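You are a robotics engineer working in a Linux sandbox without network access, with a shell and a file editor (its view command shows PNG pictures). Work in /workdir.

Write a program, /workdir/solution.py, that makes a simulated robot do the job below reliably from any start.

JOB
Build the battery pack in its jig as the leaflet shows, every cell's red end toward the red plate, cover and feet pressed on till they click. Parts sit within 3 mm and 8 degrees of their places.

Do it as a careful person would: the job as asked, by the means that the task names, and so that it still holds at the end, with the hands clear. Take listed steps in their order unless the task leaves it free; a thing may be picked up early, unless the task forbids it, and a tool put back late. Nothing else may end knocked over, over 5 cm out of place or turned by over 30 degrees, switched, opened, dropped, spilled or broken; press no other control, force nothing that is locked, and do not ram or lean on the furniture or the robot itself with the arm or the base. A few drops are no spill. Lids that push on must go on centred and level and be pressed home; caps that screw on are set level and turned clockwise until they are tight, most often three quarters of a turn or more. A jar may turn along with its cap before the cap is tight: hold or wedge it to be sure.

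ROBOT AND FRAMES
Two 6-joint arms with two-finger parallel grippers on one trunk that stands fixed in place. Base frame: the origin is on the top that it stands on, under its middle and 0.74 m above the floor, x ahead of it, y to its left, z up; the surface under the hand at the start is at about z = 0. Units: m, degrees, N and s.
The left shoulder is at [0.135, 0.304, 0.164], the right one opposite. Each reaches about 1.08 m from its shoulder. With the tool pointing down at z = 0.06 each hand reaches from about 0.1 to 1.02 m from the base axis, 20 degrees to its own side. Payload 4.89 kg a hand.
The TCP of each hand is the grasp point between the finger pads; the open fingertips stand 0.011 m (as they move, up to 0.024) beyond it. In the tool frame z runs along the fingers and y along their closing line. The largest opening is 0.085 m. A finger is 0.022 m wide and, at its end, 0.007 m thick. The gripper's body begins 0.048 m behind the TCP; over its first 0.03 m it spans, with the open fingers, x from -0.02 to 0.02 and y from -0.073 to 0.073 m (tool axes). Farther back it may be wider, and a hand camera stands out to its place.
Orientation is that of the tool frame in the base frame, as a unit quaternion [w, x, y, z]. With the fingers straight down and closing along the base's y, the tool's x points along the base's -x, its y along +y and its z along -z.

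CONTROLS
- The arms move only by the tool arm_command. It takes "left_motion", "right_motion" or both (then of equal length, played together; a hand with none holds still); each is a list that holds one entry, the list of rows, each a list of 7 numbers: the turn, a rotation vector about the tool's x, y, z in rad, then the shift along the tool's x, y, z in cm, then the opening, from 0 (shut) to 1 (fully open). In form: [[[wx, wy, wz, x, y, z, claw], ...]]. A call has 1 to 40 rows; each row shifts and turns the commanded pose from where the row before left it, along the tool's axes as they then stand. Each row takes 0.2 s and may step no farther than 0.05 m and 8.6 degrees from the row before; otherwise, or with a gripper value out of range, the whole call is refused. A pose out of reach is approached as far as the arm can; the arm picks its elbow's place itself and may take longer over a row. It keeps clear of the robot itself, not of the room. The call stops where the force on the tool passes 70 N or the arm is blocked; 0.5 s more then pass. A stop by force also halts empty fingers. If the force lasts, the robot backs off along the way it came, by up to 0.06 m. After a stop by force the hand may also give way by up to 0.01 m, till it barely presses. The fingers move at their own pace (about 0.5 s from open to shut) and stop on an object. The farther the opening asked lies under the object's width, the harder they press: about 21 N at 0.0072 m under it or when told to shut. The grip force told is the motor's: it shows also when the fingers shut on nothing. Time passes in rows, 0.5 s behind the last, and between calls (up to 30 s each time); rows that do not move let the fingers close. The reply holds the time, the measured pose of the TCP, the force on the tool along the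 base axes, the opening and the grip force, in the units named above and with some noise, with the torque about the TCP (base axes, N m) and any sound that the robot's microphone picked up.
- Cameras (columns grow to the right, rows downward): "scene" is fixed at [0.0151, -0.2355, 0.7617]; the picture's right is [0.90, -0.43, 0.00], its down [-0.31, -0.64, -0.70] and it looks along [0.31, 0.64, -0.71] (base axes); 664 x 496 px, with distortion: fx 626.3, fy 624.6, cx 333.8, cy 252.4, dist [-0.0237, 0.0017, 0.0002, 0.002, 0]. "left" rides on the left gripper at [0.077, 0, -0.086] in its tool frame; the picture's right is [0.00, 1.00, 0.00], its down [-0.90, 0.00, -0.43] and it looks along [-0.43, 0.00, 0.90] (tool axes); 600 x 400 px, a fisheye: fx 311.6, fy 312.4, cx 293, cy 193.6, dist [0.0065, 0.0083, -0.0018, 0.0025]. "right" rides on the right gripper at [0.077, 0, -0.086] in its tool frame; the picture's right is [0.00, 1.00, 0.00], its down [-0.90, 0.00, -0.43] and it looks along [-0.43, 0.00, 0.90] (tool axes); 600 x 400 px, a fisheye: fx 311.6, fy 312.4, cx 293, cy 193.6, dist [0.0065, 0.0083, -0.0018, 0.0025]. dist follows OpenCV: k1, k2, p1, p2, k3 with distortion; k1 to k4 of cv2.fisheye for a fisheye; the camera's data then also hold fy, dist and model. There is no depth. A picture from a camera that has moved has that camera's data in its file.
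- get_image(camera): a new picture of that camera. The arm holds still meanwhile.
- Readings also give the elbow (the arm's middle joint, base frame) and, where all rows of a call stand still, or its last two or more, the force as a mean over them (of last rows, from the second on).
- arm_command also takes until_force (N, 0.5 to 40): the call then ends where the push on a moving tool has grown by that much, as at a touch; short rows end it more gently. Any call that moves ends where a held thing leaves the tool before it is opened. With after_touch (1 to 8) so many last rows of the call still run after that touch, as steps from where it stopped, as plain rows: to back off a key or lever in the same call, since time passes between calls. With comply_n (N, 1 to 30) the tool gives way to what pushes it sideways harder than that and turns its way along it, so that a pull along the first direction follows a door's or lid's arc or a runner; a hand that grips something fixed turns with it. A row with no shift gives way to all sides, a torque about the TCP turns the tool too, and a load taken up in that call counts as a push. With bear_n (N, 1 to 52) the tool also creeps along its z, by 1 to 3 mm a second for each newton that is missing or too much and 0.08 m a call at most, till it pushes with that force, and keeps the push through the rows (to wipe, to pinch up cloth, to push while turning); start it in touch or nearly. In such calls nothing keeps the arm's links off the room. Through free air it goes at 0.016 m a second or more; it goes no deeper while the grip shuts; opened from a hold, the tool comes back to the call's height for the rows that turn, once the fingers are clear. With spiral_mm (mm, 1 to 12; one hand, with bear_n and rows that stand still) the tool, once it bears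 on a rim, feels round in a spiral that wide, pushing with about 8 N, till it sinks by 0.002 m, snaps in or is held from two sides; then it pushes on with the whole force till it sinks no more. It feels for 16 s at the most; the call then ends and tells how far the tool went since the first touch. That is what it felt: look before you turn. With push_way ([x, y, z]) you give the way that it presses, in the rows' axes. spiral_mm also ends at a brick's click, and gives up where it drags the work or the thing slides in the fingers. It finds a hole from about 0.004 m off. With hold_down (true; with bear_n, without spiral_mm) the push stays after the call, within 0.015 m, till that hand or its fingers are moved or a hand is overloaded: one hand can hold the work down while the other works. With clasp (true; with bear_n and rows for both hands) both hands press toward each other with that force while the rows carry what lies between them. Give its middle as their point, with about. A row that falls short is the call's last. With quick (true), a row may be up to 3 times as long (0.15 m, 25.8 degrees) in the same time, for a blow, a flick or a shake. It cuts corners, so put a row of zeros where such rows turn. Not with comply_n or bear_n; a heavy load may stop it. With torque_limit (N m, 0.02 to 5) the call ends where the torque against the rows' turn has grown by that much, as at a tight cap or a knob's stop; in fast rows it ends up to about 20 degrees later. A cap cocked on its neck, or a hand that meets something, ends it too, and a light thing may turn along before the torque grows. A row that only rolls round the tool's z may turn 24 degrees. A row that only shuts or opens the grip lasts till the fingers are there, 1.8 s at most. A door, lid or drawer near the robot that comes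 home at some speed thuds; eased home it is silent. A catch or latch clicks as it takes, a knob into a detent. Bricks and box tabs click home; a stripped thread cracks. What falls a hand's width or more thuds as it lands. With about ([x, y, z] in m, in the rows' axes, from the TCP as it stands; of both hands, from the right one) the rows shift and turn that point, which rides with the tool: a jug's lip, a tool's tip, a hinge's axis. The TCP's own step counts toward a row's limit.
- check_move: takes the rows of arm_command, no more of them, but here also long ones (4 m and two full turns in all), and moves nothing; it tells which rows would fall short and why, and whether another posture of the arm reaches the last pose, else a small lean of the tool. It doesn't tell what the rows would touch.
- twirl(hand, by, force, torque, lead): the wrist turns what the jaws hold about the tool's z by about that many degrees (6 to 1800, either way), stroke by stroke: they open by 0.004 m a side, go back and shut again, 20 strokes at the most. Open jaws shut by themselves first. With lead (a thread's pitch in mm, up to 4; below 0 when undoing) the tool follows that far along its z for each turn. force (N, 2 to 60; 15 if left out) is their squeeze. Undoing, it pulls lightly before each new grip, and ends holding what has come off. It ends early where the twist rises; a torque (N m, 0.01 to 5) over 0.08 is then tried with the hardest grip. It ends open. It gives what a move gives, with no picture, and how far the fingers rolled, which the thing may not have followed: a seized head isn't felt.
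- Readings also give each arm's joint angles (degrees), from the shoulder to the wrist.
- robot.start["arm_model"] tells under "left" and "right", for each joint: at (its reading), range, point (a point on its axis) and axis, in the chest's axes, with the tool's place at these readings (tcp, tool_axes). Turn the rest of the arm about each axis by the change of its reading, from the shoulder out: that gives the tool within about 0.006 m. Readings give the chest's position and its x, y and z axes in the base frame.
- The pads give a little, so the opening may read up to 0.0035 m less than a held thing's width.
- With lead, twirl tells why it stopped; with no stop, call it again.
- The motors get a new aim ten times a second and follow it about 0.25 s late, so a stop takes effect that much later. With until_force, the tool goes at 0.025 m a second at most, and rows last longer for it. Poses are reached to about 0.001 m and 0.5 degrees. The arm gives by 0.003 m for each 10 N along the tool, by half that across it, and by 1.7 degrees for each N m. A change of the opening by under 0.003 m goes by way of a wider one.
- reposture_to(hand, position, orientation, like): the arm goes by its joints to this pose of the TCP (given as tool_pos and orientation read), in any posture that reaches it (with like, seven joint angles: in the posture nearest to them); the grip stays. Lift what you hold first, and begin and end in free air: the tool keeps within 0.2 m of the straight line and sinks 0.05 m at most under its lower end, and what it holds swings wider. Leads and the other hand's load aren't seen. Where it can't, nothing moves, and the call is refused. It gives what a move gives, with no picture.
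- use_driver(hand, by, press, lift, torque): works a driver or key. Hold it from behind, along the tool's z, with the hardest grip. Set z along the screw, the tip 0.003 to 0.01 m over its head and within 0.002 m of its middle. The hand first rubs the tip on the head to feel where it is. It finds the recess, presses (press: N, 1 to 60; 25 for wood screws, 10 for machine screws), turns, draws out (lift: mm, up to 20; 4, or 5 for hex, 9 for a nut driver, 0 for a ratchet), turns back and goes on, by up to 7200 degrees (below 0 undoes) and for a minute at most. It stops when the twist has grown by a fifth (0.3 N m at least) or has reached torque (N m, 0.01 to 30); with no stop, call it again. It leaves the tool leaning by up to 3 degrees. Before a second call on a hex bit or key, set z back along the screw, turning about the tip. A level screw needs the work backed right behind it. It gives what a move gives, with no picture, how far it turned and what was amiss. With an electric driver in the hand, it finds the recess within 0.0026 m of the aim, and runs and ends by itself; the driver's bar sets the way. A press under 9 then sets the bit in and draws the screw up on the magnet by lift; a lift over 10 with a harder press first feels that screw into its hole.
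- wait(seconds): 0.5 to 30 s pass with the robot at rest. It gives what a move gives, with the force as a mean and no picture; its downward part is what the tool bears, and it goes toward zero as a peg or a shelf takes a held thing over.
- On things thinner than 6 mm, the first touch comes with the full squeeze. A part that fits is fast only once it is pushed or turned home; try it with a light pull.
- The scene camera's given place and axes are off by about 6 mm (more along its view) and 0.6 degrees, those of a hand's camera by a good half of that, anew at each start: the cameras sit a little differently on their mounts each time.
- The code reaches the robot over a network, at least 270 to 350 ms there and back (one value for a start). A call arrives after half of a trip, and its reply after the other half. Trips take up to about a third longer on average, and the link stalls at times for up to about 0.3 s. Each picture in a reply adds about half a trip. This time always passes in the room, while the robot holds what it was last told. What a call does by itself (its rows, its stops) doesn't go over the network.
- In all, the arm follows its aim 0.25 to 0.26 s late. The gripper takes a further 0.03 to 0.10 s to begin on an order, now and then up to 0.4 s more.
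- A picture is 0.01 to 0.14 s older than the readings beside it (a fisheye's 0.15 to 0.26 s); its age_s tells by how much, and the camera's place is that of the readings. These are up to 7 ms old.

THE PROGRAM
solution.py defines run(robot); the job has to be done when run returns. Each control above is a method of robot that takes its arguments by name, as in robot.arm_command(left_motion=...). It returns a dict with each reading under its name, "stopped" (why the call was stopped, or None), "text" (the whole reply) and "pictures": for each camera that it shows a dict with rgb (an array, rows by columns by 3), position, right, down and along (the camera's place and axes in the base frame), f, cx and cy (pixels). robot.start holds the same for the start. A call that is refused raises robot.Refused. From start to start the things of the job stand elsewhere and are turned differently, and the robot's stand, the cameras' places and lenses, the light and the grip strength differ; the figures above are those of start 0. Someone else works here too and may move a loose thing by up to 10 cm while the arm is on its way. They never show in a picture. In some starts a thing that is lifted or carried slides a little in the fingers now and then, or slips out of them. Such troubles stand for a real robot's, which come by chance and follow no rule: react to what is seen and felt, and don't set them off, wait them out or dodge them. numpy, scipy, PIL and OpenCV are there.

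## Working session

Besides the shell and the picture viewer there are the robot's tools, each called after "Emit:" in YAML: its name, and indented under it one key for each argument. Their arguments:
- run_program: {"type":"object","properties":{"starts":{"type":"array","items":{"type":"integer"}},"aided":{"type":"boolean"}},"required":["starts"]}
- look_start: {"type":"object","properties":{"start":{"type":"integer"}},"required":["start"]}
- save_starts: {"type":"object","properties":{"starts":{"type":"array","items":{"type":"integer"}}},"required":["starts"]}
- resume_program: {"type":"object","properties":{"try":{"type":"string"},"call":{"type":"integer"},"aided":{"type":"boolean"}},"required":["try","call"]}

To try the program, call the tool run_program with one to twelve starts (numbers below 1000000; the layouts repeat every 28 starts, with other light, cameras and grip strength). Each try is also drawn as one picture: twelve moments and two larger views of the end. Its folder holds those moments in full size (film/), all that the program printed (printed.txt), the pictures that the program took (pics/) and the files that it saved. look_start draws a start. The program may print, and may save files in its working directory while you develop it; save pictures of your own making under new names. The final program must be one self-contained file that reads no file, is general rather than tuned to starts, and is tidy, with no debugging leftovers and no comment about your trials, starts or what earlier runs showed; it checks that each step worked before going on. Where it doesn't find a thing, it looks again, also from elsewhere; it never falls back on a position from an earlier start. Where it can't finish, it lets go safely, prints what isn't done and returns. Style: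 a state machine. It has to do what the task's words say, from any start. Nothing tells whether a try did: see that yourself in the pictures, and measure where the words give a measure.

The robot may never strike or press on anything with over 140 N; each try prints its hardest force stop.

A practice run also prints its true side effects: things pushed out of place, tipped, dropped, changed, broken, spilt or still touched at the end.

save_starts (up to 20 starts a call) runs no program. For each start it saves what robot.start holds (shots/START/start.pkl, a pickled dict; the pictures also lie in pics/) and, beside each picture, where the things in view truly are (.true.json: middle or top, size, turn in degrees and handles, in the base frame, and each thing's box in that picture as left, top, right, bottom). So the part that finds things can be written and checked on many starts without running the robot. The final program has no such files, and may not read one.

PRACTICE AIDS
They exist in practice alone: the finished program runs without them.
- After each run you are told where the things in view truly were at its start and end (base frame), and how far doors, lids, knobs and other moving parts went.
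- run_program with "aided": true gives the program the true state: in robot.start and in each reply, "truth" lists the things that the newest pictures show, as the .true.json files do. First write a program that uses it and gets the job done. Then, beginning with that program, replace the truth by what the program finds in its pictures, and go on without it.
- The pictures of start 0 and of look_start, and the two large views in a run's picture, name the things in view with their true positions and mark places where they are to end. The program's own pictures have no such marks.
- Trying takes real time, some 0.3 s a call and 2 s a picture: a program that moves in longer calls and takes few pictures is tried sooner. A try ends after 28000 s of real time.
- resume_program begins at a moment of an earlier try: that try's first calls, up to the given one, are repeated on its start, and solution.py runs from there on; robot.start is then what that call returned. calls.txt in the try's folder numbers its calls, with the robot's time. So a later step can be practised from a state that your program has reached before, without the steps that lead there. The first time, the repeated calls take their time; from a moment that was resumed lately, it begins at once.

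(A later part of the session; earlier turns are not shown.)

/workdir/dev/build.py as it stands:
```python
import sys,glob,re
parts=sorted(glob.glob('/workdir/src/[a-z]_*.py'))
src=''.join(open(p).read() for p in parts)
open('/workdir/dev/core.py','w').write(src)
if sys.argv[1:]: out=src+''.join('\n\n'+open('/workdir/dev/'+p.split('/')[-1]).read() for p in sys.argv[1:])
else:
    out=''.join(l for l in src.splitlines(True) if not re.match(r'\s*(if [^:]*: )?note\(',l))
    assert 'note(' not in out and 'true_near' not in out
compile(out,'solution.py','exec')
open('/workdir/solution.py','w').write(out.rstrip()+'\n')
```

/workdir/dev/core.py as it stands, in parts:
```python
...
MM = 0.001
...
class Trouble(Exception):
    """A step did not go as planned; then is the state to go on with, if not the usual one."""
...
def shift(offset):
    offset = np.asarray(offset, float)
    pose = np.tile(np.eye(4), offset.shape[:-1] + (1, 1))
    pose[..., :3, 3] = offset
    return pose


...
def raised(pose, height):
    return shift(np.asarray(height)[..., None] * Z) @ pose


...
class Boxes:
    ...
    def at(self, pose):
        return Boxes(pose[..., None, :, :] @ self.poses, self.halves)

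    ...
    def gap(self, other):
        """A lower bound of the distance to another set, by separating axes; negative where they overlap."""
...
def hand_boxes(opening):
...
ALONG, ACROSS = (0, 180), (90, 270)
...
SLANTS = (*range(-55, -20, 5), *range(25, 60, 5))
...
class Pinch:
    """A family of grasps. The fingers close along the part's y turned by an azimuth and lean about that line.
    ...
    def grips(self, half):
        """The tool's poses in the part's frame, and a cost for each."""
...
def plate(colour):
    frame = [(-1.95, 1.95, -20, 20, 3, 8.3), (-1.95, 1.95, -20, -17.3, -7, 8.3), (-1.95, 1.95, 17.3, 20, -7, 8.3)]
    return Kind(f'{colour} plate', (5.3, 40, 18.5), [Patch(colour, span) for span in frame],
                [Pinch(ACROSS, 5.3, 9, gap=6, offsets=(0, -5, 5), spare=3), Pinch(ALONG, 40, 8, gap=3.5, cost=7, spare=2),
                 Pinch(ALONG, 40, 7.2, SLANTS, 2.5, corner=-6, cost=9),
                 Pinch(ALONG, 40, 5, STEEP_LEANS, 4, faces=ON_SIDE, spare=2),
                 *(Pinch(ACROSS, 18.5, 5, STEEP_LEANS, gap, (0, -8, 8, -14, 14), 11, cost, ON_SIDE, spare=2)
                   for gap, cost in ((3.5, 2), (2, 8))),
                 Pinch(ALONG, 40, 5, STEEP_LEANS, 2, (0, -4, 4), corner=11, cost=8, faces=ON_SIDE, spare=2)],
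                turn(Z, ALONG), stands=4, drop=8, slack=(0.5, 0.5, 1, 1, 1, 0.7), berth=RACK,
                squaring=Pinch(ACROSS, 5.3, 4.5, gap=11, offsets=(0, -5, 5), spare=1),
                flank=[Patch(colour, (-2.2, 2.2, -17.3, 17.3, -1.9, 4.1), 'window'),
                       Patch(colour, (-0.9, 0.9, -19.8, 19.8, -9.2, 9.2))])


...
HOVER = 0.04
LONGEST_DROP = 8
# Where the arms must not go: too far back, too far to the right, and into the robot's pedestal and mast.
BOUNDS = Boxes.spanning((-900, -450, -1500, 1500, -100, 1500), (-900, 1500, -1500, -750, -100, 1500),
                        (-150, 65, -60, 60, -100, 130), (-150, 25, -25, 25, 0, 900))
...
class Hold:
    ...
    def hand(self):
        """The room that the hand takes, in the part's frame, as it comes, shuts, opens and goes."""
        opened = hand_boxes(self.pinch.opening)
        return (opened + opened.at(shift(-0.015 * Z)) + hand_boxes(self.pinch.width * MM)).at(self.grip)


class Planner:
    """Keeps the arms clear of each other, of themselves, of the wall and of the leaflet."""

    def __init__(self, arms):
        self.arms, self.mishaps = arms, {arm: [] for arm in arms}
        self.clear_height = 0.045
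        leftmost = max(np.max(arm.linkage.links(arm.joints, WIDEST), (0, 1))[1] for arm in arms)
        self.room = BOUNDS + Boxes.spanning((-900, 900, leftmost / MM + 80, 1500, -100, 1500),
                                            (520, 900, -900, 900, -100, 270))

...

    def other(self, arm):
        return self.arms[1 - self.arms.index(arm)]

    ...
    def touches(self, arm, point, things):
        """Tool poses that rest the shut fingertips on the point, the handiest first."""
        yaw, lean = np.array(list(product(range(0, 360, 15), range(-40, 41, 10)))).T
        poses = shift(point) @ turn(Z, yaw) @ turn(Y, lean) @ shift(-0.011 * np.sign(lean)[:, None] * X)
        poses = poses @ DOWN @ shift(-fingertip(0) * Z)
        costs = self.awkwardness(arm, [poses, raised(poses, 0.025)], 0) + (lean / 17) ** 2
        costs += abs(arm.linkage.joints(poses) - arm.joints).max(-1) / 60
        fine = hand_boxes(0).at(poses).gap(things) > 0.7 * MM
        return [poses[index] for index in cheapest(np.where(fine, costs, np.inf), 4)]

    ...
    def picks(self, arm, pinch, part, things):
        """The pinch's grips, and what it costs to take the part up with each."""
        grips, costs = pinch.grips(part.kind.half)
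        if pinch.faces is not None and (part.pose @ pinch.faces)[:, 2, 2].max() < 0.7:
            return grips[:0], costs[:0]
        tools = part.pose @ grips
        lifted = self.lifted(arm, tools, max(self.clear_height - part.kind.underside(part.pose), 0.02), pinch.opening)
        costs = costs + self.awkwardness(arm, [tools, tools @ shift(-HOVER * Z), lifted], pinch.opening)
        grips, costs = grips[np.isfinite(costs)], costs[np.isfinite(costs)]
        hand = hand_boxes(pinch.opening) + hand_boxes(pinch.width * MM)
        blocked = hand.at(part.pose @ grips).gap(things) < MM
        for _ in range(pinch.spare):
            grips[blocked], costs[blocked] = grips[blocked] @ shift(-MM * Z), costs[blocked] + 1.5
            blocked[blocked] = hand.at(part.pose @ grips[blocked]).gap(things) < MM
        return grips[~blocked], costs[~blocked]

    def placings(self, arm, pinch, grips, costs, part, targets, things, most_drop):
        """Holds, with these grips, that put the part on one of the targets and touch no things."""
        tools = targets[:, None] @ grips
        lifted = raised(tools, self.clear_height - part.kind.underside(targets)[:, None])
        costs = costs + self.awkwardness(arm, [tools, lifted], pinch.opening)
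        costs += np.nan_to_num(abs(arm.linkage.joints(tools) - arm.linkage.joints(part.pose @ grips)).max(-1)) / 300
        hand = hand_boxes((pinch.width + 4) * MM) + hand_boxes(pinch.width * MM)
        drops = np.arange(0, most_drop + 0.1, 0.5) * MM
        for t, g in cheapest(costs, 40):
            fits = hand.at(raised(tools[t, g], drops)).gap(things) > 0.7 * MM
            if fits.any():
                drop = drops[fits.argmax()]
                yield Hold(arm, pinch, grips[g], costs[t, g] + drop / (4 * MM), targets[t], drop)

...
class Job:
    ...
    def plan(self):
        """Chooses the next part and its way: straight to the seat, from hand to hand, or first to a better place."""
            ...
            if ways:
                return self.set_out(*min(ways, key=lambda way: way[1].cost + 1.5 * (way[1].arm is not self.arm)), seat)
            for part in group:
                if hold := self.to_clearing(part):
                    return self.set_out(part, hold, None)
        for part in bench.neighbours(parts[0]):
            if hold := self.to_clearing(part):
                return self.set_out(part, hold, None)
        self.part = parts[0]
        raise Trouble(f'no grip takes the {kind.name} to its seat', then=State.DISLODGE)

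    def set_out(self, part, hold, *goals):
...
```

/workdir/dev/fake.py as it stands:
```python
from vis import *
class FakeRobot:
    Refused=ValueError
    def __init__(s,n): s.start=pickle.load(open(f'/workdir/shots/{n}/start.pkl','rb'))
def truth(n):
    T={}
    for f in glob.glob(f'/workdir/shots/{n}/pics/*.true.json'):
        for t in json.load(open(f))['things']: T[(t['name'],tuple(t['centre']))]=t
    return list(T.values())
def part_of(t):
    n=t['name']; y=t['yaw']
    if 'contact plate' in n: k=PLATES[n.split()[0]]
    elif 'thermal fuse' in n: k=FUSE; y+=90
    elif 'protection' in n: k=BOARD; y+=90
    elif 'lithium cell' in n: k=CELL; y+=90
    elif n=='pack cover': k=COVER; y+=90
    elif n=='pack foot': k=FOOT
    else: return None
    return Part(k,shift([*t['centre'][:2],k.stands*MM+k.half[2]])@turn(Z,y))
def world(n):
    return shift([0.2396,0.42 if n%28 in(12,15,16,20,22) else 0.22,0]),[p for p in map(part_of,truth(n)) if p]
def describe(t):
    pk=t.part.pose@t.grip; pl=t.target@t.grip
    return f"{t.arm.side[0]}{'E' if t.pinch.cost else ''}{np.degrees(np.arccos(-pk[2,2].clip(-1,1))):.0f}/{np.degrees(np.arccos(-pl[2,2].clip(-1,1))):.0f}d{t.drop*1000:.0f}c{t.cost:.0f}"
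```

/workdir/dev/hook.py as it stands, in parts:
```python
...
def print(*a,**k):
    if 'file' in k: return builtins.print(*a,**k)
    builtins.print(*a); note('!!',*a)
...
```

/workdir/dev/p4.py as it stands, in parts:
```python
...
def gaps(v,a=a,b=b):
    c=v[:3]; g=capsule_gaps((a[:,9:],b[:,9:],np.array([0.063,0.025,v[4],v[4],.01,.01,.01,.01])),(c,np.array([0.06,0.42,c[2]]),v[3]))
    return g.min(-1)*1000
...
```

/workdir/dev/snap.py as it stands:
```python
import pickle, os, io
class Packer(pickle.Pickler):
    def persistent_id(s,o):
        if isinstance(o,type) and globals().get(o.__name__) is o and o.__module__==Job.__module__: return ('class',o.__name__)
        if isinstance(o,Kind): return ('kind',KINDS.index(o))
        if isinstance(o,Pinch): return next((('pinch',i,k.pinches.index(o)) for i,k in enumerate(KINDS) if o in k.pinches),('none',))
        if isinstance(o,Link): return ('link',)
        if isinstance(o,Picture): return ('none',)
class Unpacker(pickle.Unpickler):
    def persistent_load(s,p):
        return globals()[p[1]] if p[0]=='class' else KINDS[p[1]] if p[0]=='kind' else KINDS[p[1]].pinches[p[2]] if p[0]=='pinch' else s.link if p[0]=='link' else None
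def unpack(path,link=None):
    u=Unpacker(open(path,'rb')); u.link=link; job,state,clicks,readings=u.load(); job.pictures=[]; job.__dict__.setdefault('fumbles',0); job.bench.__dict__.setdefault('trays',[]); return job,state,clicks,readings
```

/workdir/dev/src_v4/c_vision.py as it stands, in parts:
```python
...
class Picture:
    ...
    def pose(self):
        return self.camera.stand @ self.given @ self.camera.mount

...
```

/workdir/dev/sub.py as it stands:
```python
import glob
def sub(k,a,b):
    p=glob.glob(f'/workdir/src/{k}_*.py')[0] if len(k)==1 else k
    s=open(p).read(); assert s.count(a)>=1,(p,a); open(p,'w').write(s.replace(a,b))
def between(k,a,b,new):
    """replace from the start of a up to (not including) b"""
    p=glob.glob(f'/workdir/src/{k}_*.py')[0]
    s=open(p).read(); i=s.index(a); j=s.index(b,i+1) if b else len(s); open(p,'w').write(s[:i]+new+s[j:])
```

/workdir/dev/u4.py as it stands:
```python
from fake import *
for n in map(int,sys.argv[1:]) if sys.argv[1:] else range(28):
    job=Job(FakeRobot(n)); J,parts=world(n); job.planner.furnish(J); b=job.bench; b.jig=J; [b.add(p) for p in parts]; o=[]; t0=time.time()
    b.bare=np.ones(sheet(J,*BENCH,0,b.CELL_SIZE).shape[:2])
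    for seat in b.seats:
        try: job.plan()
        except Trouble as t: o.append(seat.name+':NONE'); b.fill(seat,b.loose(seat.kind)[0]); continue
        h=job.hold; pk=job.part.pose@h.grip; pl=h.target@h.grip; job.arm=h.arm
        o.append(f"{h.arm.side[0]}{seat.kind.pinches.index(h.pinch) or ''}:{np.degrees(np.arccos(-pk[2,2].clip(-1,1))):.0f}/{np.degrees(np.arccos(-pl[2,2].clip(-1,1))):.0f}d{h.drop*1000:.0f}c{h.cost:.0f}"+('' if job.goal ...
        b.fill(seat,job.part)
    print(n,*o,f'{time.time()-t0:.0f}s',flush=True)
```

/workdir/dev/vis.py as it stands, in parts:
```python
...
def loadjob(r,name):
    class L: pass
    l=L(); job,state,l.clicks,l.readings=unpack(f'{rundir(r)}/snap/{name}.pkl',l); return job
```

```bash
cd /workdir; python3 dev/build.py snap.py hook.py; cd dev; nproc; (for g in "0 1 2 3 4 5 6" "7 8 9 10 11 12 13" "14 15 16 17 18 19 20" "21 22 23 24 25 26 27"; do OMP_NUM_THREADS=1 python3 u4.py $g & done; wait) | sort -n > u4_pre.txt; cat > ed.py <<'E'
from sub import *
sub('e',"LONGEST_DROP = 8\n","LONGEST_DROP = 8\nFINGER_ROOM = 0.7 * MM\n")
sub('e',"fine = hand_boxes(0).at(poses).gap(things) > 0.7 * MM","fine = hand_boxes(0).at(poses).gap(things) > FINGER_ROOM")
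sub('e',"""        blocked = hand.at(part.pose @ grips).gap(things) < MM
        for _ in range(pinch.spare):
            grips[blocked], costs[blocked] = grips[blocked] @ shift(-MM * Z), costs[blocked] + 1.5
            blocked[blocked] = hand.at(part.pose @ grips[blocked]).gap(things) < MM
        return grips[~blocked], costs[~blocked]
""","""        gaps = hand.at(part.pose @ grips).gap(things)
        for _ in range(pinch.spare):
            tight = gaps < MM
            grips[tight], costs[tight] = grips[tight] @ shift(-MM * Z), costs[tight] + 1.5
            gaps[tight] = hand.at(part.pose @ grips[tight]).gap(things)
        return grips[gaps > FINGER_ROOM], costs[gaps > FINGER_ROOM]
""")
sub('e',"fits = hand.at(raised(tools[t, g], drops)).gap(things) > 0.7 * MM","fits = hand.at(raised(tools[t, g], drops)).gap(things) > FINGER_ROOM")
sub('d',"Pinch(ALONG, 40, 7.2, SLANTS, 2.5, corner=-6, cost=9)","Pinch(ALONG, 40, 7.2, SLANTS, 2, corner=-6, cost=9)")
sub('g',"""        self.part = parts[0]
        raise Trouble(f'no grip""","""        self.part = parts[0]
        planner.forget_mishaps()
        raise Trouble(f'no grip""")
sub('e',"""        self.arms, self.mishaps = arms, {arm: [] for arm in arms}
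        self.clear_height = 0.045
""","""        self.arms, self.clear_height = arms, 0.045
        self.mishaps = {arm: [] for arm in arms}
""")
sub('e',"""    def other(self, arm):""","""    def forget_mishaps(self):
        for poses in self.mishaps.values():
            poses.clear()

    def other(self, arm):""")
sub('e','''of the wall and of the leaflet."""''','''of the wall and of the leaflet, and shuns poses that failed."""''')
E
python3 ed.py; cd ..; python3 dev/build.py snap.py hook.py; cd dev; (for g in "0 1 2 3 4 5 6" "7 8 9 10 11 12 13" "14 15 16 17 18 19 20" "21 22 23 24 25 26 27"; do OMP_NUM_THREADS=1 python3 u4.py $g & done; wait) | sort -n > u4_post.txt; diff <(sed 's/ [0-9]*s$//' u4_pre.txt) <(sed 's/ [0-9]*s$//' u4_post.txt); cat u4_post.txt | cut -c1-110
```

```text
2
0 l:15/15d6c11 l1:15/15d4c11 l:0/0d0c2 l1:25/25d6c15 l:0/0d6c3 l:10/10d6c2 l:10/10d9c3 l:0/0d8c2 l:0/0d8c2 r:0
1 l:10/10d5c3 l:5/5d5c5 l:10/10d0c1 l1:10/10d4c11 l:0/0d6c3 l:10/10d6c2 l:10/10d9c3 l:0/0d8c2 l:0/0d8c2 r:0/0d
2 l:10/10d5c6 l:10/10d5c7 l:10/10d0c1 l1:15/15d5c12 l:0/0d6c3 l:10/10d6c2 l:10/10d9c3 l:0/0d8c2 l:0/0d8c2 r:0/
3 l:20/20d7c4 l:15/15d6c3 r:15/15d1c2 r:20/20d2c7 r:0/0d6c3 r1:20/20d5c6 r:0/0d8c3 r:0/0d8c2 r:0/0d8c2 r:0/0d8
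4 l:10/10d5c3 l:5/5d5c5 l:10/10d0c1 l1:10/10d4c10 l:0/0d6c3 l:10/10d6c2 l:10/10d9c3 l:0/0d8c2 l:0/0d8c2 r:0/0d
5 l:15/15d6c4 l:10/10d5c2 r:10/10d0c1 r:20/20d2c5 r:0/0d6c3 r:15/15d6c3 r:0/0d8c3 r:0/0d8c2 r:0/0d8c2 r:0/0d8c
6 r:5/5d5c10 l:5/5d5c10 r:5/5d0c0 l1:10/10d4c16 l:0/0d6c3 r:5/5d5c2 r:0/0d8c3 r:0/0d8c2 r:0/0d8c2 r:0/0d8c3 r:
7 l:15/15d6c4 l:0/0d4c6 r:5/5d0c1 r1:10/10d4c12 r:0/0d6c3 r:10/10d6c2 r:0/0d8c3 r:0/0d8c2 r:0/0d8c2 r:0/0d8c3 
8 l:25/25d6c9 l:35/35d7c11 l:20/20d2c3 r:20/20d2c11 r:0/0d6c3 r:10/10d6c2 r:0/0d8c3 r:0/0d8c2 r:0/0d8c2 r:0/0d
9 l:20/20d7c5 l:20/20d7c6 r:15/15d1c2 r:35/35d2c12 r:0/0d6c3 r:20/20d6c5 r:0/0d8c3 r:0/0d8c2 r:0/0d8c2 r:0/0d8
10 l:20/20d7c4 l:10/10d5c3 r:15/15d1c2 l:20/20d2c4 l:0/0d6c3 r:25/25d7c6 r:0/0d8c3 r:0/0d8c2 r:0/0d8c2 r:0/0d8
11 l:15/15d6c3 l:25/25d6c9 l:10/10d0c1 r:20/20d2c9 r:0/0d6c3 r:0/0d5c1 r:0/0d8c3 r:0/0d8c2 r:0/0d8c2 r:0/0d8c3
12 l:10/10d5c3 l:5/5d5c7 l:15/15d1c2 l:10/10d0c15 l:15/15d7c12 l:25/25d7c7 l:15/15d9c3 l:15/15d9c4 l:15/15d9c4
13 l:10/10d5c3 l:0/0d4c4 l:15/15d1c2 l:10/10d1c9 l:0/0d6c3 l:15/15d6c3 l:10/10d9c3 l:0/0d8c2 l:0/0d8c2 r:0/0d8
14 r1:25/25d6c12 r1:30/30d5c14 l:10/10d0c7 l1:40/40d8c21 l:0/0d6c3 l:0/0d5c4 l:10/10d9c3 l:0/0d8c2 l:0/0d8c2 r
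15 l:10/10d5c3 l:5/5d5c7 l:15/15d1c2 l1:40/40d8c24 l:15/15d7c12 l:25/25d7c6 l:15/15d9c4 l:15/15d9c4 l:15/15d9c
16 l:10/10d5c4 l:5/5d5c7 l:15/15d1c5 l:10/10d0c12 l:15/15d7c12 l:15/15d6c8 l:15/15d9c3 l:15/15d9c4 l:15/15d9c4
17 l:20/20d7c4 l:10/10d5c3 r:15/15d1c2 l:20/20d2c3 l:0/0d6c3 r1:25/25d5c8 r:0/0d8c3 r:0/0d8c2 r:0/0d8c2 r:0/0d
18 r:0/0d4c11 l:5/5d5c10 l:15/15d1c2 l1:15/15d5c14 l:0/0d6c3 l:15/15d6c3 l:10/10d9c3 l:0/0d8c2 l:0/0d8c2 r:0/0
19 r1:20/20d6c11 r1:30/30d5c13 l:10/10d0c6 l1:30/30d7c18 l:0/0d6c3 l:10/10d6c3 l:10/10d9c3 l:0/0d8c2 l:0/0d8c2
20 l:10/10d5c3 l:5/5d5c7 l:15/15d1c2 l1:40/40d8c21 l:15/15d7c12 l:25/25d7c6 l:15/15d9c4 l:15/15d9c4 l:15/15d9c
21 l:10/10d5c3 l:20/20d7c6 r:10/10d0c1 r:25/25d2c9 r:0/0d6c3 r:15/15d6c3 r:0/0d8c3 r:0/0d8c2 r:0/0d8c2 r:0/0d8
22 l:15/15d6c3 l:5/5d5c7 l:15/15d1c2 l1:40/40d8c25 l:15/15d7c12 l:25/25d7c6 l:15/15d9c3 l:15/15d9c4 l:15/15d9c
23 l:10/10d5c3 l:15/15d6c4 r:5/5d0c1 r:20/20d2c8 r:0/0d6c3 r:10/10d6c2 r:0/0d8c3 r:0/0d8c2 r:0/0d8c2 r:0/0d8c3
24 l:35/35d7c11 l1:15/15d4c14 l:20/20d2c3 r:35/35d2c18 r:0/0d6c3 r:10/10d6c2 r:0/0d8c3 r:0/0d8c2 r:0/0d8c2 r:0
25 l:10/10d5c5 l:0/0d4c7 r:10/10d0c1 l1:10/10d4c16 l:0/0d6c3 r:10/10d6c2 r:0/0d8c3 r:0/0d8c2 r:0/0d8c2 r:0/0d8
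26 l:10/10d5c4 l:0/0d4c6 l:15/15d1c2 l1:5/5d4c16 l:0/0d6c3 l:15/15d6c3 l:10/10d9c3 l:0/0d8c2 l:0/0d8c2 r:0/0d8
27 l:20/20d7c5 r1:10/10d4c11 r:5/5d0c1 r1:20/20d6c12 r:0/0d6c3 r:5/5d5c2 r:0/0d8c3 r:0/0d8c2 r:0/0d8c2 r:0/0d8
```

```bash
cd /workdir/dev; cat > r5.py <<'E'
from vis import *
for run,snap in (('042_182','289_PLAN'),):
    job=loadjob(run,snap)
    print(job.plan()); h=job.hold; pk=job.part.pose@h.grip
    print(h.arm.side,h.pinch.opening,pk[:3,2:].T.round(3),h.target[:3,3],job.goals)
E
python3 r5.py; cd ..; cat src/c_vision.py
```

```text
State.APPROACH
right 0.044 [[-0.757  0.312 -0.574]
 [ 0.181  0.471  0.027]] [0.17619928 0.39497072 0.00925   ] [None]
# ---------------------------------------------------------------- pictures

# Log ratios of red and of blue to green, relative to the bench.
HUES = {'red': (1.05, -0.08), 'orange': (0.6, -0.6), 'yellow': (0.23, -1.04), 'green': (-0.35, -0.32),
        'teal': (-0.71, -0.11), 'blue': (-0.27, 0.55)}
# The mix of red, green and blue that steps up by about one at the edge of each colour.
MIXES = {'red': (1.6, -1.6, 0), 'yellow': (0.6, 0.6, -1.2), 'green': (-4, 8, -4), 'teal': (-2, 2, 0),
         'blue': (-1.3, -1, 2.3), 'white': (0.7, 0.7, 0.7), 'black': (-0.6, -0.6, -0.6)}


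class Camera:
    """What is learnt about a camera: its colour of the bench, how it sits on its mount, and the
    correction (stand) that makes the readings of its arm agree with those of the other."""

    def __init__(self, data):
        self.grey = np.median(data['rgb'].reshape(-1, 3), 0).astype(np.float32) + 4
        self.mount, self.stand = np.eye(4), np.eye(4)


class Picture:
    """A fisheye picture with its camera's pose; blind is what stands in the way."""

    def __init__(self, data, camera, blind):
        self.data, self.camera, self.blind = data, camera, blind
        self.rgb = data['rgb'].astype(np.float32) + 4
        u, _, vt = np.linalg.svd(np.column_stack([data['right'], data['down'], data['along']]))
        self.given = shift(data['position'])
        self.given[:3, :3] = u @ vt

    @property
    def pose(self):
        return self.camera.stand @ self.given @ self.camera.mount

    @property
    def eye(self):
        return self.pose[:3, 3]

    def pixel_size(self, point):
        return norm(point - self.eye) / self.data['f']

    def pixels(self, points):
        local, lens = carry(inverse(self.pose), points), self.data
        radius = norm(local[..., :2]) + 1e-12
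        angle = np.arctan2(radius, local[..., 2])
        scale = angle * np.polyval([*lens['dist'][::-1], 1], angle ** 2) / radius
        return local[..., :2] * scale[..., None] * (lens['f'], lens['fy']) + (lens['cx'], lens['cy'])

    def frames(self, points):
        size = np.array(self.rgb.shape[1::-1])
        pixels = self.pixels(points)
        return ((pixels > 3) & (pixels < size - 4)).all(-1) & (norm(pixels - size / 2) < 0.56 * size[0])

    def shows(self, points):
        return self.frames(points) & ~self.blind.grown(1.5 * MM).hide(self.eye, points)

    def colours(self, points):
        """The colours at a table (rows by columns) of points."""
        pixels = self.pixels(points).astype(np.float32)
        rgb = cv2.remap(self.rgb, pixels, None, cv2.INTER_CUBIC, borderMode=cv2.BORDER_REPLICATE)
        return rgb.clip(1) / self.camera.grey

    def worth(self, points):
        """How much the picture tells about each of a table of points: more from near, nothing where hidden."""
        few = points[::6, ::6]
        worth = self.shows(few) * (0.2 / norm(few - self.eye)) ** 4
        return cv2.resize(cv2.erode(np.float32(worth), None), points.shape[1::-1])


def likeness(rgb, colour):
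    """From 0 to 1, how much the colours look like the named one."""
    light = rgb.mean(-1)
    ratios = np.log(rgb[..., ::2] / rgb[..., 1:2])
    if colour in HUES:
        hue = np.array(HUES[colour])
        strength = ratios @ hue / dot(hue, hue)
        astray = np.arccos(np.clip(unit(ratios) @ unit(hue), -1, 1))
        return np.clip(strength / 0.8, 0, 1) * np.clip(2 - astray / 0.3, 0, 1) * (light > 0.15)
    plain = np.clip(2 - norm(ratios) / 0.22, 0, 1)
    return plain * np.clip((light - 1.0) / 0.45 if colour == 'white' else (0.8 - light) / 0.4, 0, 1)


def bareness(rgb):
    """From 0 to 1, how much the colours look like the bare bench."""
    light, ratios = rgb.mean(-1), np.log(rgb[..., ::2] / rgb[..., 1:2])
    return np.clip(2 - norm(ratios) / 0.05, 0, 1) * (0.6 < light) * (light < 1.3)


def mosaic(pictures, points, measure):
    """A measure of the colours at a table of points, averaged over the pictures, and their summed worth."""
    total, worths = 0, 1e-6
    for picture in pictures:
        worth = picture.worth(points)
        total, worths = total + worth * measure(picture.colours(points)), worths + worth
    return np.float32(total / worths), worths


def sheet(frame, x_span, y_span, height, step):
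    """A table of points on a level plane of the frame."""
    x, y = np.meshgrid(np.arange(*x_span, step), np.arange(*y_span, step), indexing='ij')
    return carry(frame, np.stack([x, y, np.full_like(x, height)], -1))


class Patch:
    """A piece of a part that has one colour: a box, an upright disc, a sleeve round the part's y, or whichever
    broad face of a box is in sight. A window is the opposite of a face: an opening in that colour."""

    def __init__(self, colour, span, shape='box'):
        self.colour, self.shape, self.box = colour, shape, Boxes.spanning(span)
        self.centre, self.half = self.box.poses[0, :3, 3], self.box.halves[0]
        self.mix = np.array(MIXES[colour]) * (-1 if shape == 'window' else 1)

    def likeness(self, rgb):
        return 1 - likeness(rgb, self.colour) if self.shape == 'window' else likeness(rgb, self.colour)

    def border(self, eye):
        """The corners, in order, of the patch as seen from a point of the part's frame."""
        sight = unit(eye - self.centre)
        if self.shape == 'sleeve':
            angles = np.arctan2(sight[2], sight[0]) + np.linspace(-1.5, 1.5, 13)
            ring = [(np.cos(a), end, np.sin(a)) for end in (-1, 1) for a in angles[::end]]
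            return self.centre + ring * self.half
        shape = Boxes.SIGNS
        if self.shape in ('face', 'window'):
            shape = shape[4:] if sight[0] > 0 else shape[:4]
        if self.shape == 'disc':
            shape = np.array([(np.cos(a), np.sin(a), end) for end in (-1, 1) for a in np.arange(0, 6.2, 0.196)])
        rays = self.centre + shape * self.half - eye
        flat = rays @ np.linalg.svd(sight[None])[2][1:].T / (rays @ sight)[:, None]
        return eye + rays[cv2.convexHull(np.float32(flat * 1000), returnPoints=False)[:, 0]]

    def outline(self, pose, eye):
        """Points along the border, and the outward direction at each."""
        ring = carry(pose, self.border(carry(inverse(pose), eye)))
        points, outward = [], []
        for a, b in zip(ring, np.roll(ring, -1, 0)):
            normal = np.cross(a - eye, b - eye)
            steps = int(np.clip(round(norm(normal) / norm(a - eye) / (1.2 * MM)), 1, 24))
            points += [a + (b - a) * (i + 1) / (steps + 1) for i in range(steps)]
            outward += [unit(normal) * np.sign(normal @ (a - ring.mean(0)))] * steps
        return np.array(points), np.array(outward)


def edge_profiles(kind, pose, picture, offsets, blind):
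    """For each outline point of the part: how it moves with the pose, how strong an edge lies at each
    offset across the outline (none where it is out of sight), and whether it is in sight."""
    blur = 0.7 * picture.pixel_size(pose[:3, 3]) / (offsets[1] - offsets[0])
    patches = kind.figure(pose, picture.eye)
    for patch in patches:
        points, outward = patch.outline(pose, picture.eye)
        for other in patches:
            if other is not patch and (other.colour, other.shape) == (patch.colour, patch.shape):
                free = ~other.box.at(pose).hide(picture.eye, 2 * (points + outward * MM) - picture.eye)
                points, outward = points[free], outward[free]
        if not len(points):
            continue
        seen = picture.shows(points - outward * MM) & picture.shows(points + outward * MM)
        if blind is not None:
            seen &= ~blind.hide(picture.eye, points - outward * 0.5 * MM)
        profile = picture.colours(points[:, None] + outward[:, None] * offsets[:, None]) @ patch.mix
        drop = -gaussian_filter1d(profile, blur, order=1, mode='nearest') * blur * 4.5
        strengths = np.clip(drop / np.maximum(drop.max(1, keepdims=True), 0.45), 0, 1) * seen[:, None]
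        yield np.hstack([outward, np.cross(points - pose[:3, 3], outward)]), strengths, seen


@dataclass
class Match:
    """A fitted pose, the share of the outline in sight, and the share of that, and of its ends, that was found."""
    pose: np.ndarray
    seen: float = 0
    found: float = 0
    ends: float = 0


def fit(kind, start, pictures, spread, blind=None):
    """Moves the part's model onto the edges in the pictures.

    The columns of spread are the ways that the part may be off, one standard deviation each.
    """
    pose, total = start, np.zeros(spread.shape[1])
    pixel = min(picture.pixel_size(pose[:3, 3]) for picture in pictures)
    slack = 2 * np.hypot(norm(spread[:3]).max(), norm(spread[3:]).max() * kind.half.max())
    random = np.random.default_rng(0)
    for coarse in (True, False, False):
        reach = 4 * pixel + coarse * min(slack, 0.015)
        offsets = np.arange(-reach, reach, pixel / 4)
        profiles = [profile for picture in pictures for profile in edge_profiles(kind, pose, picture, offsets, blind)]
        motions, strengths, seen = map(np.concatenate, zip(*profiles))
        if seen.sum() < 10:
            return Match(start)
        at_ends = abs(motions[seen, :3] @ pose[:3, 1]) > 0.8
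        motions, strengths, step = motions[seen] @ spread, strengths[seen], 0 * total
        if coarse:
            scatter = np.eye(len(step))
            for blur in (10, 7, 5, 4, 3, 2):
                trials = random.multivariate_normal(step, scatter, 500)
                blurred = gaussian_filter1d(strengths, blur) * (1 + blur / 4)
                worth = strength_at(blurred, offsets, trials @ motions.T).mean(-1) - 0.003 * dot(trials, trials)
                best = trials[np.argsort(-worth)[:40]]
                step, scatter = best[:10].mean(0), np.cov(best.T) + 1e-3 * np.eye(len(step))
        for _ in range(6):
            expected = motions @ step
            near = strengths * np.exp(-((offsets - expected[:, None]) / (2.5 * pixel)) ** 2)
            peaks = np.clip(near - 0.7 * near.max(1, keepdims=True), 0, None) * strengths + 1e-9
            edges = peaks @ offsets / peaks.sum(1)
            weights = near.max(1) ** 2 / (1 + ((edges - expected) / pixel) ** 2) / pixel ** 2
            step = np.linalg.solve(motions.T * weights @ motions + np.eye(len(step)),
                                   motions.T * weights @ edges - total)
        total = total + step
        pose = nudge(start, spread @ total)
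    found = strength_at(strengths, offsets, motions @ step)
    return Match(pose, seen.mean(), found.mean(), found[at_ends].mean() if at_ends.any() else 1)


def tint(kind, pose, picture):
    """From 0 to 1, how well the part's first two patches have their colours, just inside their borders."""
    shares = []
    for patch in kind.figure(pose, picture.eye)[:2]:
        points, outward = patch.outline(pose, picture.eye)
        inset = min(0.8 * patch.half[patch.half > 0].min(), 3 * MM)
        points = points - outward * inset
        if inset > MM:
            shares += list(patch.likeness(picture.colours(points[None]))[0, picture.shows(points)])
    return np.mean(shares) if shares else 0.0


def strength_at(strengths, offsets, where):
    index = np.rint((where - offsets[0]) / (offsets[1] - offsets[0])).astype(int)
    return strengths[np.arange(len(strengths)), index.clip(0, len(offsets) - 1)]


def looseness(frame, millimetres, degrees):
    """The spread of a pose along and about the axes of a frame."""
    spread = np.kron(np.eye(2), frame[:3, :3]) * np.r_[np.array(millimetres) * MM, np.radians(degrees)]
    return spread[:, norm(spread.T) > 0]
```

```bash
cd /workdir; sed -n 197,350p src/d_parts.py
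```

```text
@dataclass(eq=False)
class Seat:
    """Where a part belongs, in the jig's frame; rim is the height at which it begins to be guided."""
    name: str
    kind: Kind
    pose: np.ndarray
    rim: float
    part: Part = None
    presses: int = 0


def seats():
    """The places in the leaflet's order."""
    def seat(name, kind, x, y, rim, yaw=0, floor=FLOOR):
        return Seat(name, kind, shift([x * MM, y * MM, floor * MM + kind.half[2]]) @ turn(Z, yaw), rim * MM)

    slots = {'black': 109.2, 'red': -109.2, 'yellow': -36.4, 'blue': 36.4}
    places = [seat(f'{colour} plate', PLATES[colour], -3.5, y, LIP, yaw=90) for colour, y in slots.items()]
    places += [seat('board', BOARD, 21.3, 34.45, LIP), seat('fuse', FUSE, 21.3, -68.65, LIP)]
    places += [seat(f'{name} cell {i + 1}', CELL, row, bay, 27)
               for name, row in zip(('back', 'front'), ROWS) for i, bay in enumerate(BAYS)]
    places += [seat('cover', COVER, 0, 0, 32, floor=LEDGE)]
    top = LEDGE + COVER.size[2]
    return places + [seat(f'foot {i + 1}', FOOT, -7.65, y, top + 3, floor=top) for i, y in enumerate((98, -98))]


# ---------------------------------------------------------------- finding things


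def spot_jig(picture):
    """The jig's rough pose in a wide picture, and how well the picture agrees."""
    step, reach = 2 * MM, 0.14
    x, y = abs(sheet(np.eye(4), (-reach, reach + 1e-6), (-reach, reach + 1e-6), 0, step)[..., :2] / MM).transpose(2, 0, 1)
    shell = (x < 30) & (y < 118)
    brackets = (x < 36) & (y < 125) & (x > 14) & (y > 102) & ~shell
    plate = (x < 41) & (y < 133) & ~shell & ~brackets
    points = sheet(np.eye(4), (-0.1, 0.8), (-0.5, 1.0), 0.012, step)
    rgb, shown = picture.colours(points), picture.frames(points)
    orange, black = (np.float32(likeness(rgb, colour) * shown) for colour in ('orange', 'black'))
    best = (0.0, np.eye(4))
    for yaw in range(-90, 90, 2):
        spin = cv2.getRotationMatrix2D(((len(x) - 1) / 2,) * 2, yaw, 1)
        corners, body = (cv2.warpAffine(np.float32(mask), spin, x.shape)
                         for mask in (brackets / brackets.sum(), shell / shell.sum() - plate / plate.sum()))
        score = np.sqrt(cv2.filter2D(orange, -1, corners).clip(0) * cv2.filter2D(black, -1, body).clip(0))
        place = points[np.unravel_index(score.argmax(), score.shape)] * (1, 1, 0)
        best = max(best, (float(score.max()), shift(place) @ turn(Z, yaw)), key=lambda found: found[0])
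    return best[1], best[0]


def find_marks(picture, jig, reach):
    """The plus and minus marks on the shell's floor: (mark, pixel) for each that is clearly seen."""
    step, found = 0.2 * MM, []
    x, y = abs(np.mgrid[-30:31, -30:31] * step)
    minus = (x < MM) & (y < 4.5 * MM)
    for mark, is_plus in MARKS:
        centre = carry(jig, mark)
        slant = carry(inverse(jig), picture.eye) - mark
        behind_rib = slant[1] * (1 if is_plus else -1) < -0.5 * slant[2]
        if behind_rib or not picture.shows(carry(jig, mark + Boxes.SIGNS * (5 * MM, 5 * MM, 0))).all():
            continue
        extent = (30 + round(reach / step)) * step
        points = sheet(jig @ shift(mark), (-extent, extent + 1e-6), (-extent, extent + 1e-6), 0, step)
        paint = np.float32(picture.colours(points) @ ((1, -0.5, -0.5) if is_plus else (0, 0.5, 0.5)))
        shape = cv2.GaussianBlur(np.float32(minus | minus.T if is_plus else minus), (0, 0),
                                 0.7 * picture.pixel_size(centre) / step)
        match = cv2.matchTemplate(paint, shape, cv2.TM_CCOEFF_NORMED)
        i, j = np.unravel_index(match.argmax(), match.shape)
        if match[i, j] > 0.8 and 0 < min(i, j) and max(i, j) < len(match) - 1:
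            fine = [(a - c) / (2 * (a - 2 * b + c)) for a, b, c in (match[i - 1:i + 2, j], match[i, j - 1:j + 2])]
            found.append((mark, picture.pixels(points[i + 30, j + 30] + jig[:3, :2] @ fine * step)))
    return found


def search_marks(picture, jig):
    """The marks in a picture, where the jig or the camera may be off by more than a centimetre."""
    starts = [jig @ shift([x * MM, y * MM, 0]) for x, y in product((0, -10, 10), repeat=2)]
    guesses = [adjust(start, {picture: find_marks(picture, start, 7 * MM)})[0] for start in starts]
    return max((find_marks(picture, guess, 2 * MM) for guess in guesses), key=len)


def adjust(jig, sighted, cameras=(), reach=7 * MM):
    """Fits the jig's pose, which is off by about reach, and the cameras' mounts to the marks sighted in each picture.

    Returns the pose, the number of marks and their median miss in pixels.
    """
    sightings = [(picture, *map(np.array, zip(*marks))) for picture, marks in sighted.items() if marks]
    if not sightings:
        return jig, 0, np.inf
    mounts = [camera.mount for camera in cameras]
    scale = np.r_[[reach] * 2, 0.02, np.tile([4 * MM] * 3 + [0.008] * 3, len(cameras))]

    def placed(guess):
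        guess = guess * scale
        for camera, mount, step in zip(cameras, mounts, guess[3:].reshape(-1, 6)):
            camera.mount = mount @ twist(step)
        return nudge(jig, [guess[0], guess[1], 0, 0, 0, guess[2]])

    def misses(guess):
        pose = placed(guess)
        return np.concatenate([(picture.pixels(carry(pose, marks)) - pixels).ravel()
                               for picture, marks, pixels in sightings] + [0.2 * guess])

    best = least_squares(misses, 0 * scale, loss='soft_l1', f_scale=0.3).x
    errors = misses(best)[:-len(best)]
    return placed(best), len(errors) // 2, float(np.median(abs(errors)))


def spot(kind, rest, supports, pictures, jig, stretch, taken, most):
    """Rough poses, the likeliest first, of a part that lies as rest on a support of one of the heights.

    Places within the boxes that are taken are passed over.
    """
    key = kind.figure(rest, Z)[0]
    half = (abs(rest[:3, :3]) @ key.half)[:2]
    step = np.clip(half.min() / 2, MM, 2.5 * MM)
    reach = int(norm(half) / step) + 4
    around = np.mgrid[-reach:reach + 1, -reach:reach + 1].transpose(1, 2, 0) * step
    yaws, stencils = np.arange(0, 180, 2 * kind.swing), []
    for spin in turn(Z, yaws):
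        beyond = (abs(around @ spin[:2, :2]) - half).max(-1) / step
        inside, ring = np.clip(0.5 - beyond, 0, 1), np.clip(1.5 - abs(beyond - 1.5), 0, 1)
        stencils.append(np.float32(inside / inside.sum() - ring / ring.sum()))
    found = []
    for support in supports:
        height = support * MM - kind.underside(rest) + carry(rest, key.centre)[2]
        points = sheet(jig, *stretch, height, step)
        shares, worth = mosaic(pictures, points, key.likeness)
        scores = np.array([cv2.filter2D(shares, -1, stencil) for stencil in stencils])
        best = scores.max(0) * (cv2.blur(np.float32(worth > 0.05), stencils[0].shape) > 0.85)
        peaks = (best == cv2.dilate(best, np.ones((7, 7)))) & (best > 0.15)
        for i, j in np.argwhere(peaks[1:-1, 1:-1]) + 1:
            if taken.distance(points[i, j]) > 0.6 * kind.half.min() - 2.5 * MM:
                found.append((best[i, j], points[i, j], yaws[scores[:, i, j].argmax()]))
    places = []
    for _, point, yaw in sorted(found, key=lambda peak: -peak[0]):
        if len(places) < most and all(norm((point - other)[:2]) > 7 * MM for other, _ in places):
            places.append((point, yaw))
    level = shift(-jig[:3, 3]) @ jig
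    turns = ALONG if half.max() > 1.5 * half.min() else (0,) if rest[2, 2] > 0.5 else (0, 45, 90, 135)
    return [shift(point) @ level @ turn(Z, yaw + about) @ rest @ shift(-key.centre) for point, yaw in places for about in turns]


def right_way_up(kind, pose, pictures):
    """The pose of a part on its side, or that pose end for end, whichever its telltale points speak for."""
    def change(way, picture):
        points = np.array(kind.telltale) * MM * (np.sign(carry(inverse(way), picture.eye)[0]), 1, 1)
        telling, plain = np.log(picture.colours(carry(way, [points, points * (1, 0.4, 1)])))
        return abs(telling - plain).mean()

    return max(pose, pose @ turn(X, 180), key=lambda way: sum(change(way, picture) for picture in pictures))
```

```bash
cd /workdir; python3 dev/build.py; wc -l solution.py; awk 'length>130{print FILENAME": "FNR": "length}' solution.py; grep -n "note\|open(\|pickle\|traceback\|truth\|TODO\|trial" solution.py; python3 -m pyflakes solution.py 2>&1 | head; python3 - <<'E'
import ast,re
src=open('/workdir/solution.py').read(); t=ast.parse(src)
names=[n.name for n in ast.walk(t) if isinstance(n,(ast.FunctionDef,ast.ClassDef))]+[x.id for n in t.body if isinstance(n,ast.Assign) for tt in n.targets for x in ast.walk(tt) if isinstance(x,ast.Name)]+[a.asname or a.name for n in t.body if isinstance(n,(ast.Import,ast.ImportFrom)) for a in n.names]
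print([n for n in names if len(re.findall(r'\b'+n+r'\b',src))<2])
E
grep -n "#" solution.py | cut -c1-170; cp solution.py dev/final_v5.py; cp -r src dev/src_v5
```

```text
1929 solution.py
571:                trials = random.multivariate_normal(step, scatter, 500)
573:                worth = strength_at(blurred, offsets, trials @ motions.T).mean(-1) - 0.003 * dot(trials, trials)
574:                best = trials[np.argsort(-worth)[:40]]
python3.13: No module named pyflakes
['__add__', '__post_init__', 'find_jig', 'calibrate', 'plan', 'dislodge', 'approach', 'grasp', 'hand_over', 'set_down', 'insert', 'check', 'recover', 'finish']
29:# ---------------------------------------------------------------- geometry
162:# ---------------------------------------------------------------- arms
190:    # From the base to the fingers: each link's radius, and the radius that the robot keeps clear.
377:# ---------------------------------------------------------------- pictures
379:# Log ratios of red and of blue to green, relative to the bench.
382:# The mix of red, green and blue that steps up by about one at the edge of each colour.
613:# ---------------------------------------------------------------- the kit
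614:# The jig's frame lies on the bench under the middle of the shell: x toward the channel at the back,
615:# y toward the black plate. A part's frame lies in its middle, with y along it and z up.
783:# Round the jig: the bench's top, the stretches of it where parts lie and where cells may roll, the wall and the leaflet.
835:# ---------------------------------------------------------------- finding things
961:# ---------------------------------------------------------------- planning
966:# Where the arms must not go: too far back, too far to the right, and into the robot's pedestal and mast.
1057:    # -- ways through the air
1112:    # -- poses to look and to press from
1139:    # -- ways to hold a part
1223:# ---------------------------------------------------------------- what is on the bench
1225:# The kinds that are hardest to mistake come first, so that their places are ruled out for the others.
1227:# The heights, in millimetres, at which a fallen part is looked for.
1406:# ---------------------------------------------------------------- the job
1428:# Where to try next, in millimetres across and along a part, when it lands on the rim of its seat.
1430:# The points of the jig, and the distances, from which each camera is calibrated.
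1445:        self.pictures = []      # taken since anything on the bench was last moved
1446:        self.lead = None        # where the part that is looked for was last
1447:        self.doubted = None     # the last part that did not look right from the hand over it
1449:        self.hold = None        # how the part is, or is about to be, held
1450:        self.goals = []         # what the part is being carried to: the next hold, the seat or (None) the bench
1451:        self.setbacks = 0       # since the last part was seated
1452:        self.clicks = 0         # heard until then
1453:        self.fumbles = 0        # failed grasps in a row
1471:    # -- moving and looking
1517:    # -- gripping and pressing
1548:        # The fingers centre and square the part; it keeps its place only in the plane of the pads.
1587:    # -- states
```

```bash
cd /workdir; sed -i 's/\btrials\b/guesses/g' src/c_vision.py; python3 dev/build.py; grep -n "guesses" solution.py; awk 'length>130{print FNR": "length}' solution.py; cp solution.py dev/final_v5.py; rm -rf dev/src_v5; cp -r src dev/src_v5; md5sum solution.py
```

```text
571:                guesses = random.multivariate_normal(step, scatter, 500)
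573:                worth = strength_at(blurred, offsets, guesses @ motions.T).mean(-1) - 0.003 * dot(guesses, guesses)
574:                best = guesses[np.argsort(-worth)[:40]]
886:    guesses = [adjust(start, {picture: find_marks(picture, start, 7 * MM)})[0] for start in starts]
887:    return max((find_marks(picture, guess, 2 * MM) for guess in guesses), key=len)
8ab1cc59efdec163035f5b835272f257  solution.py
```

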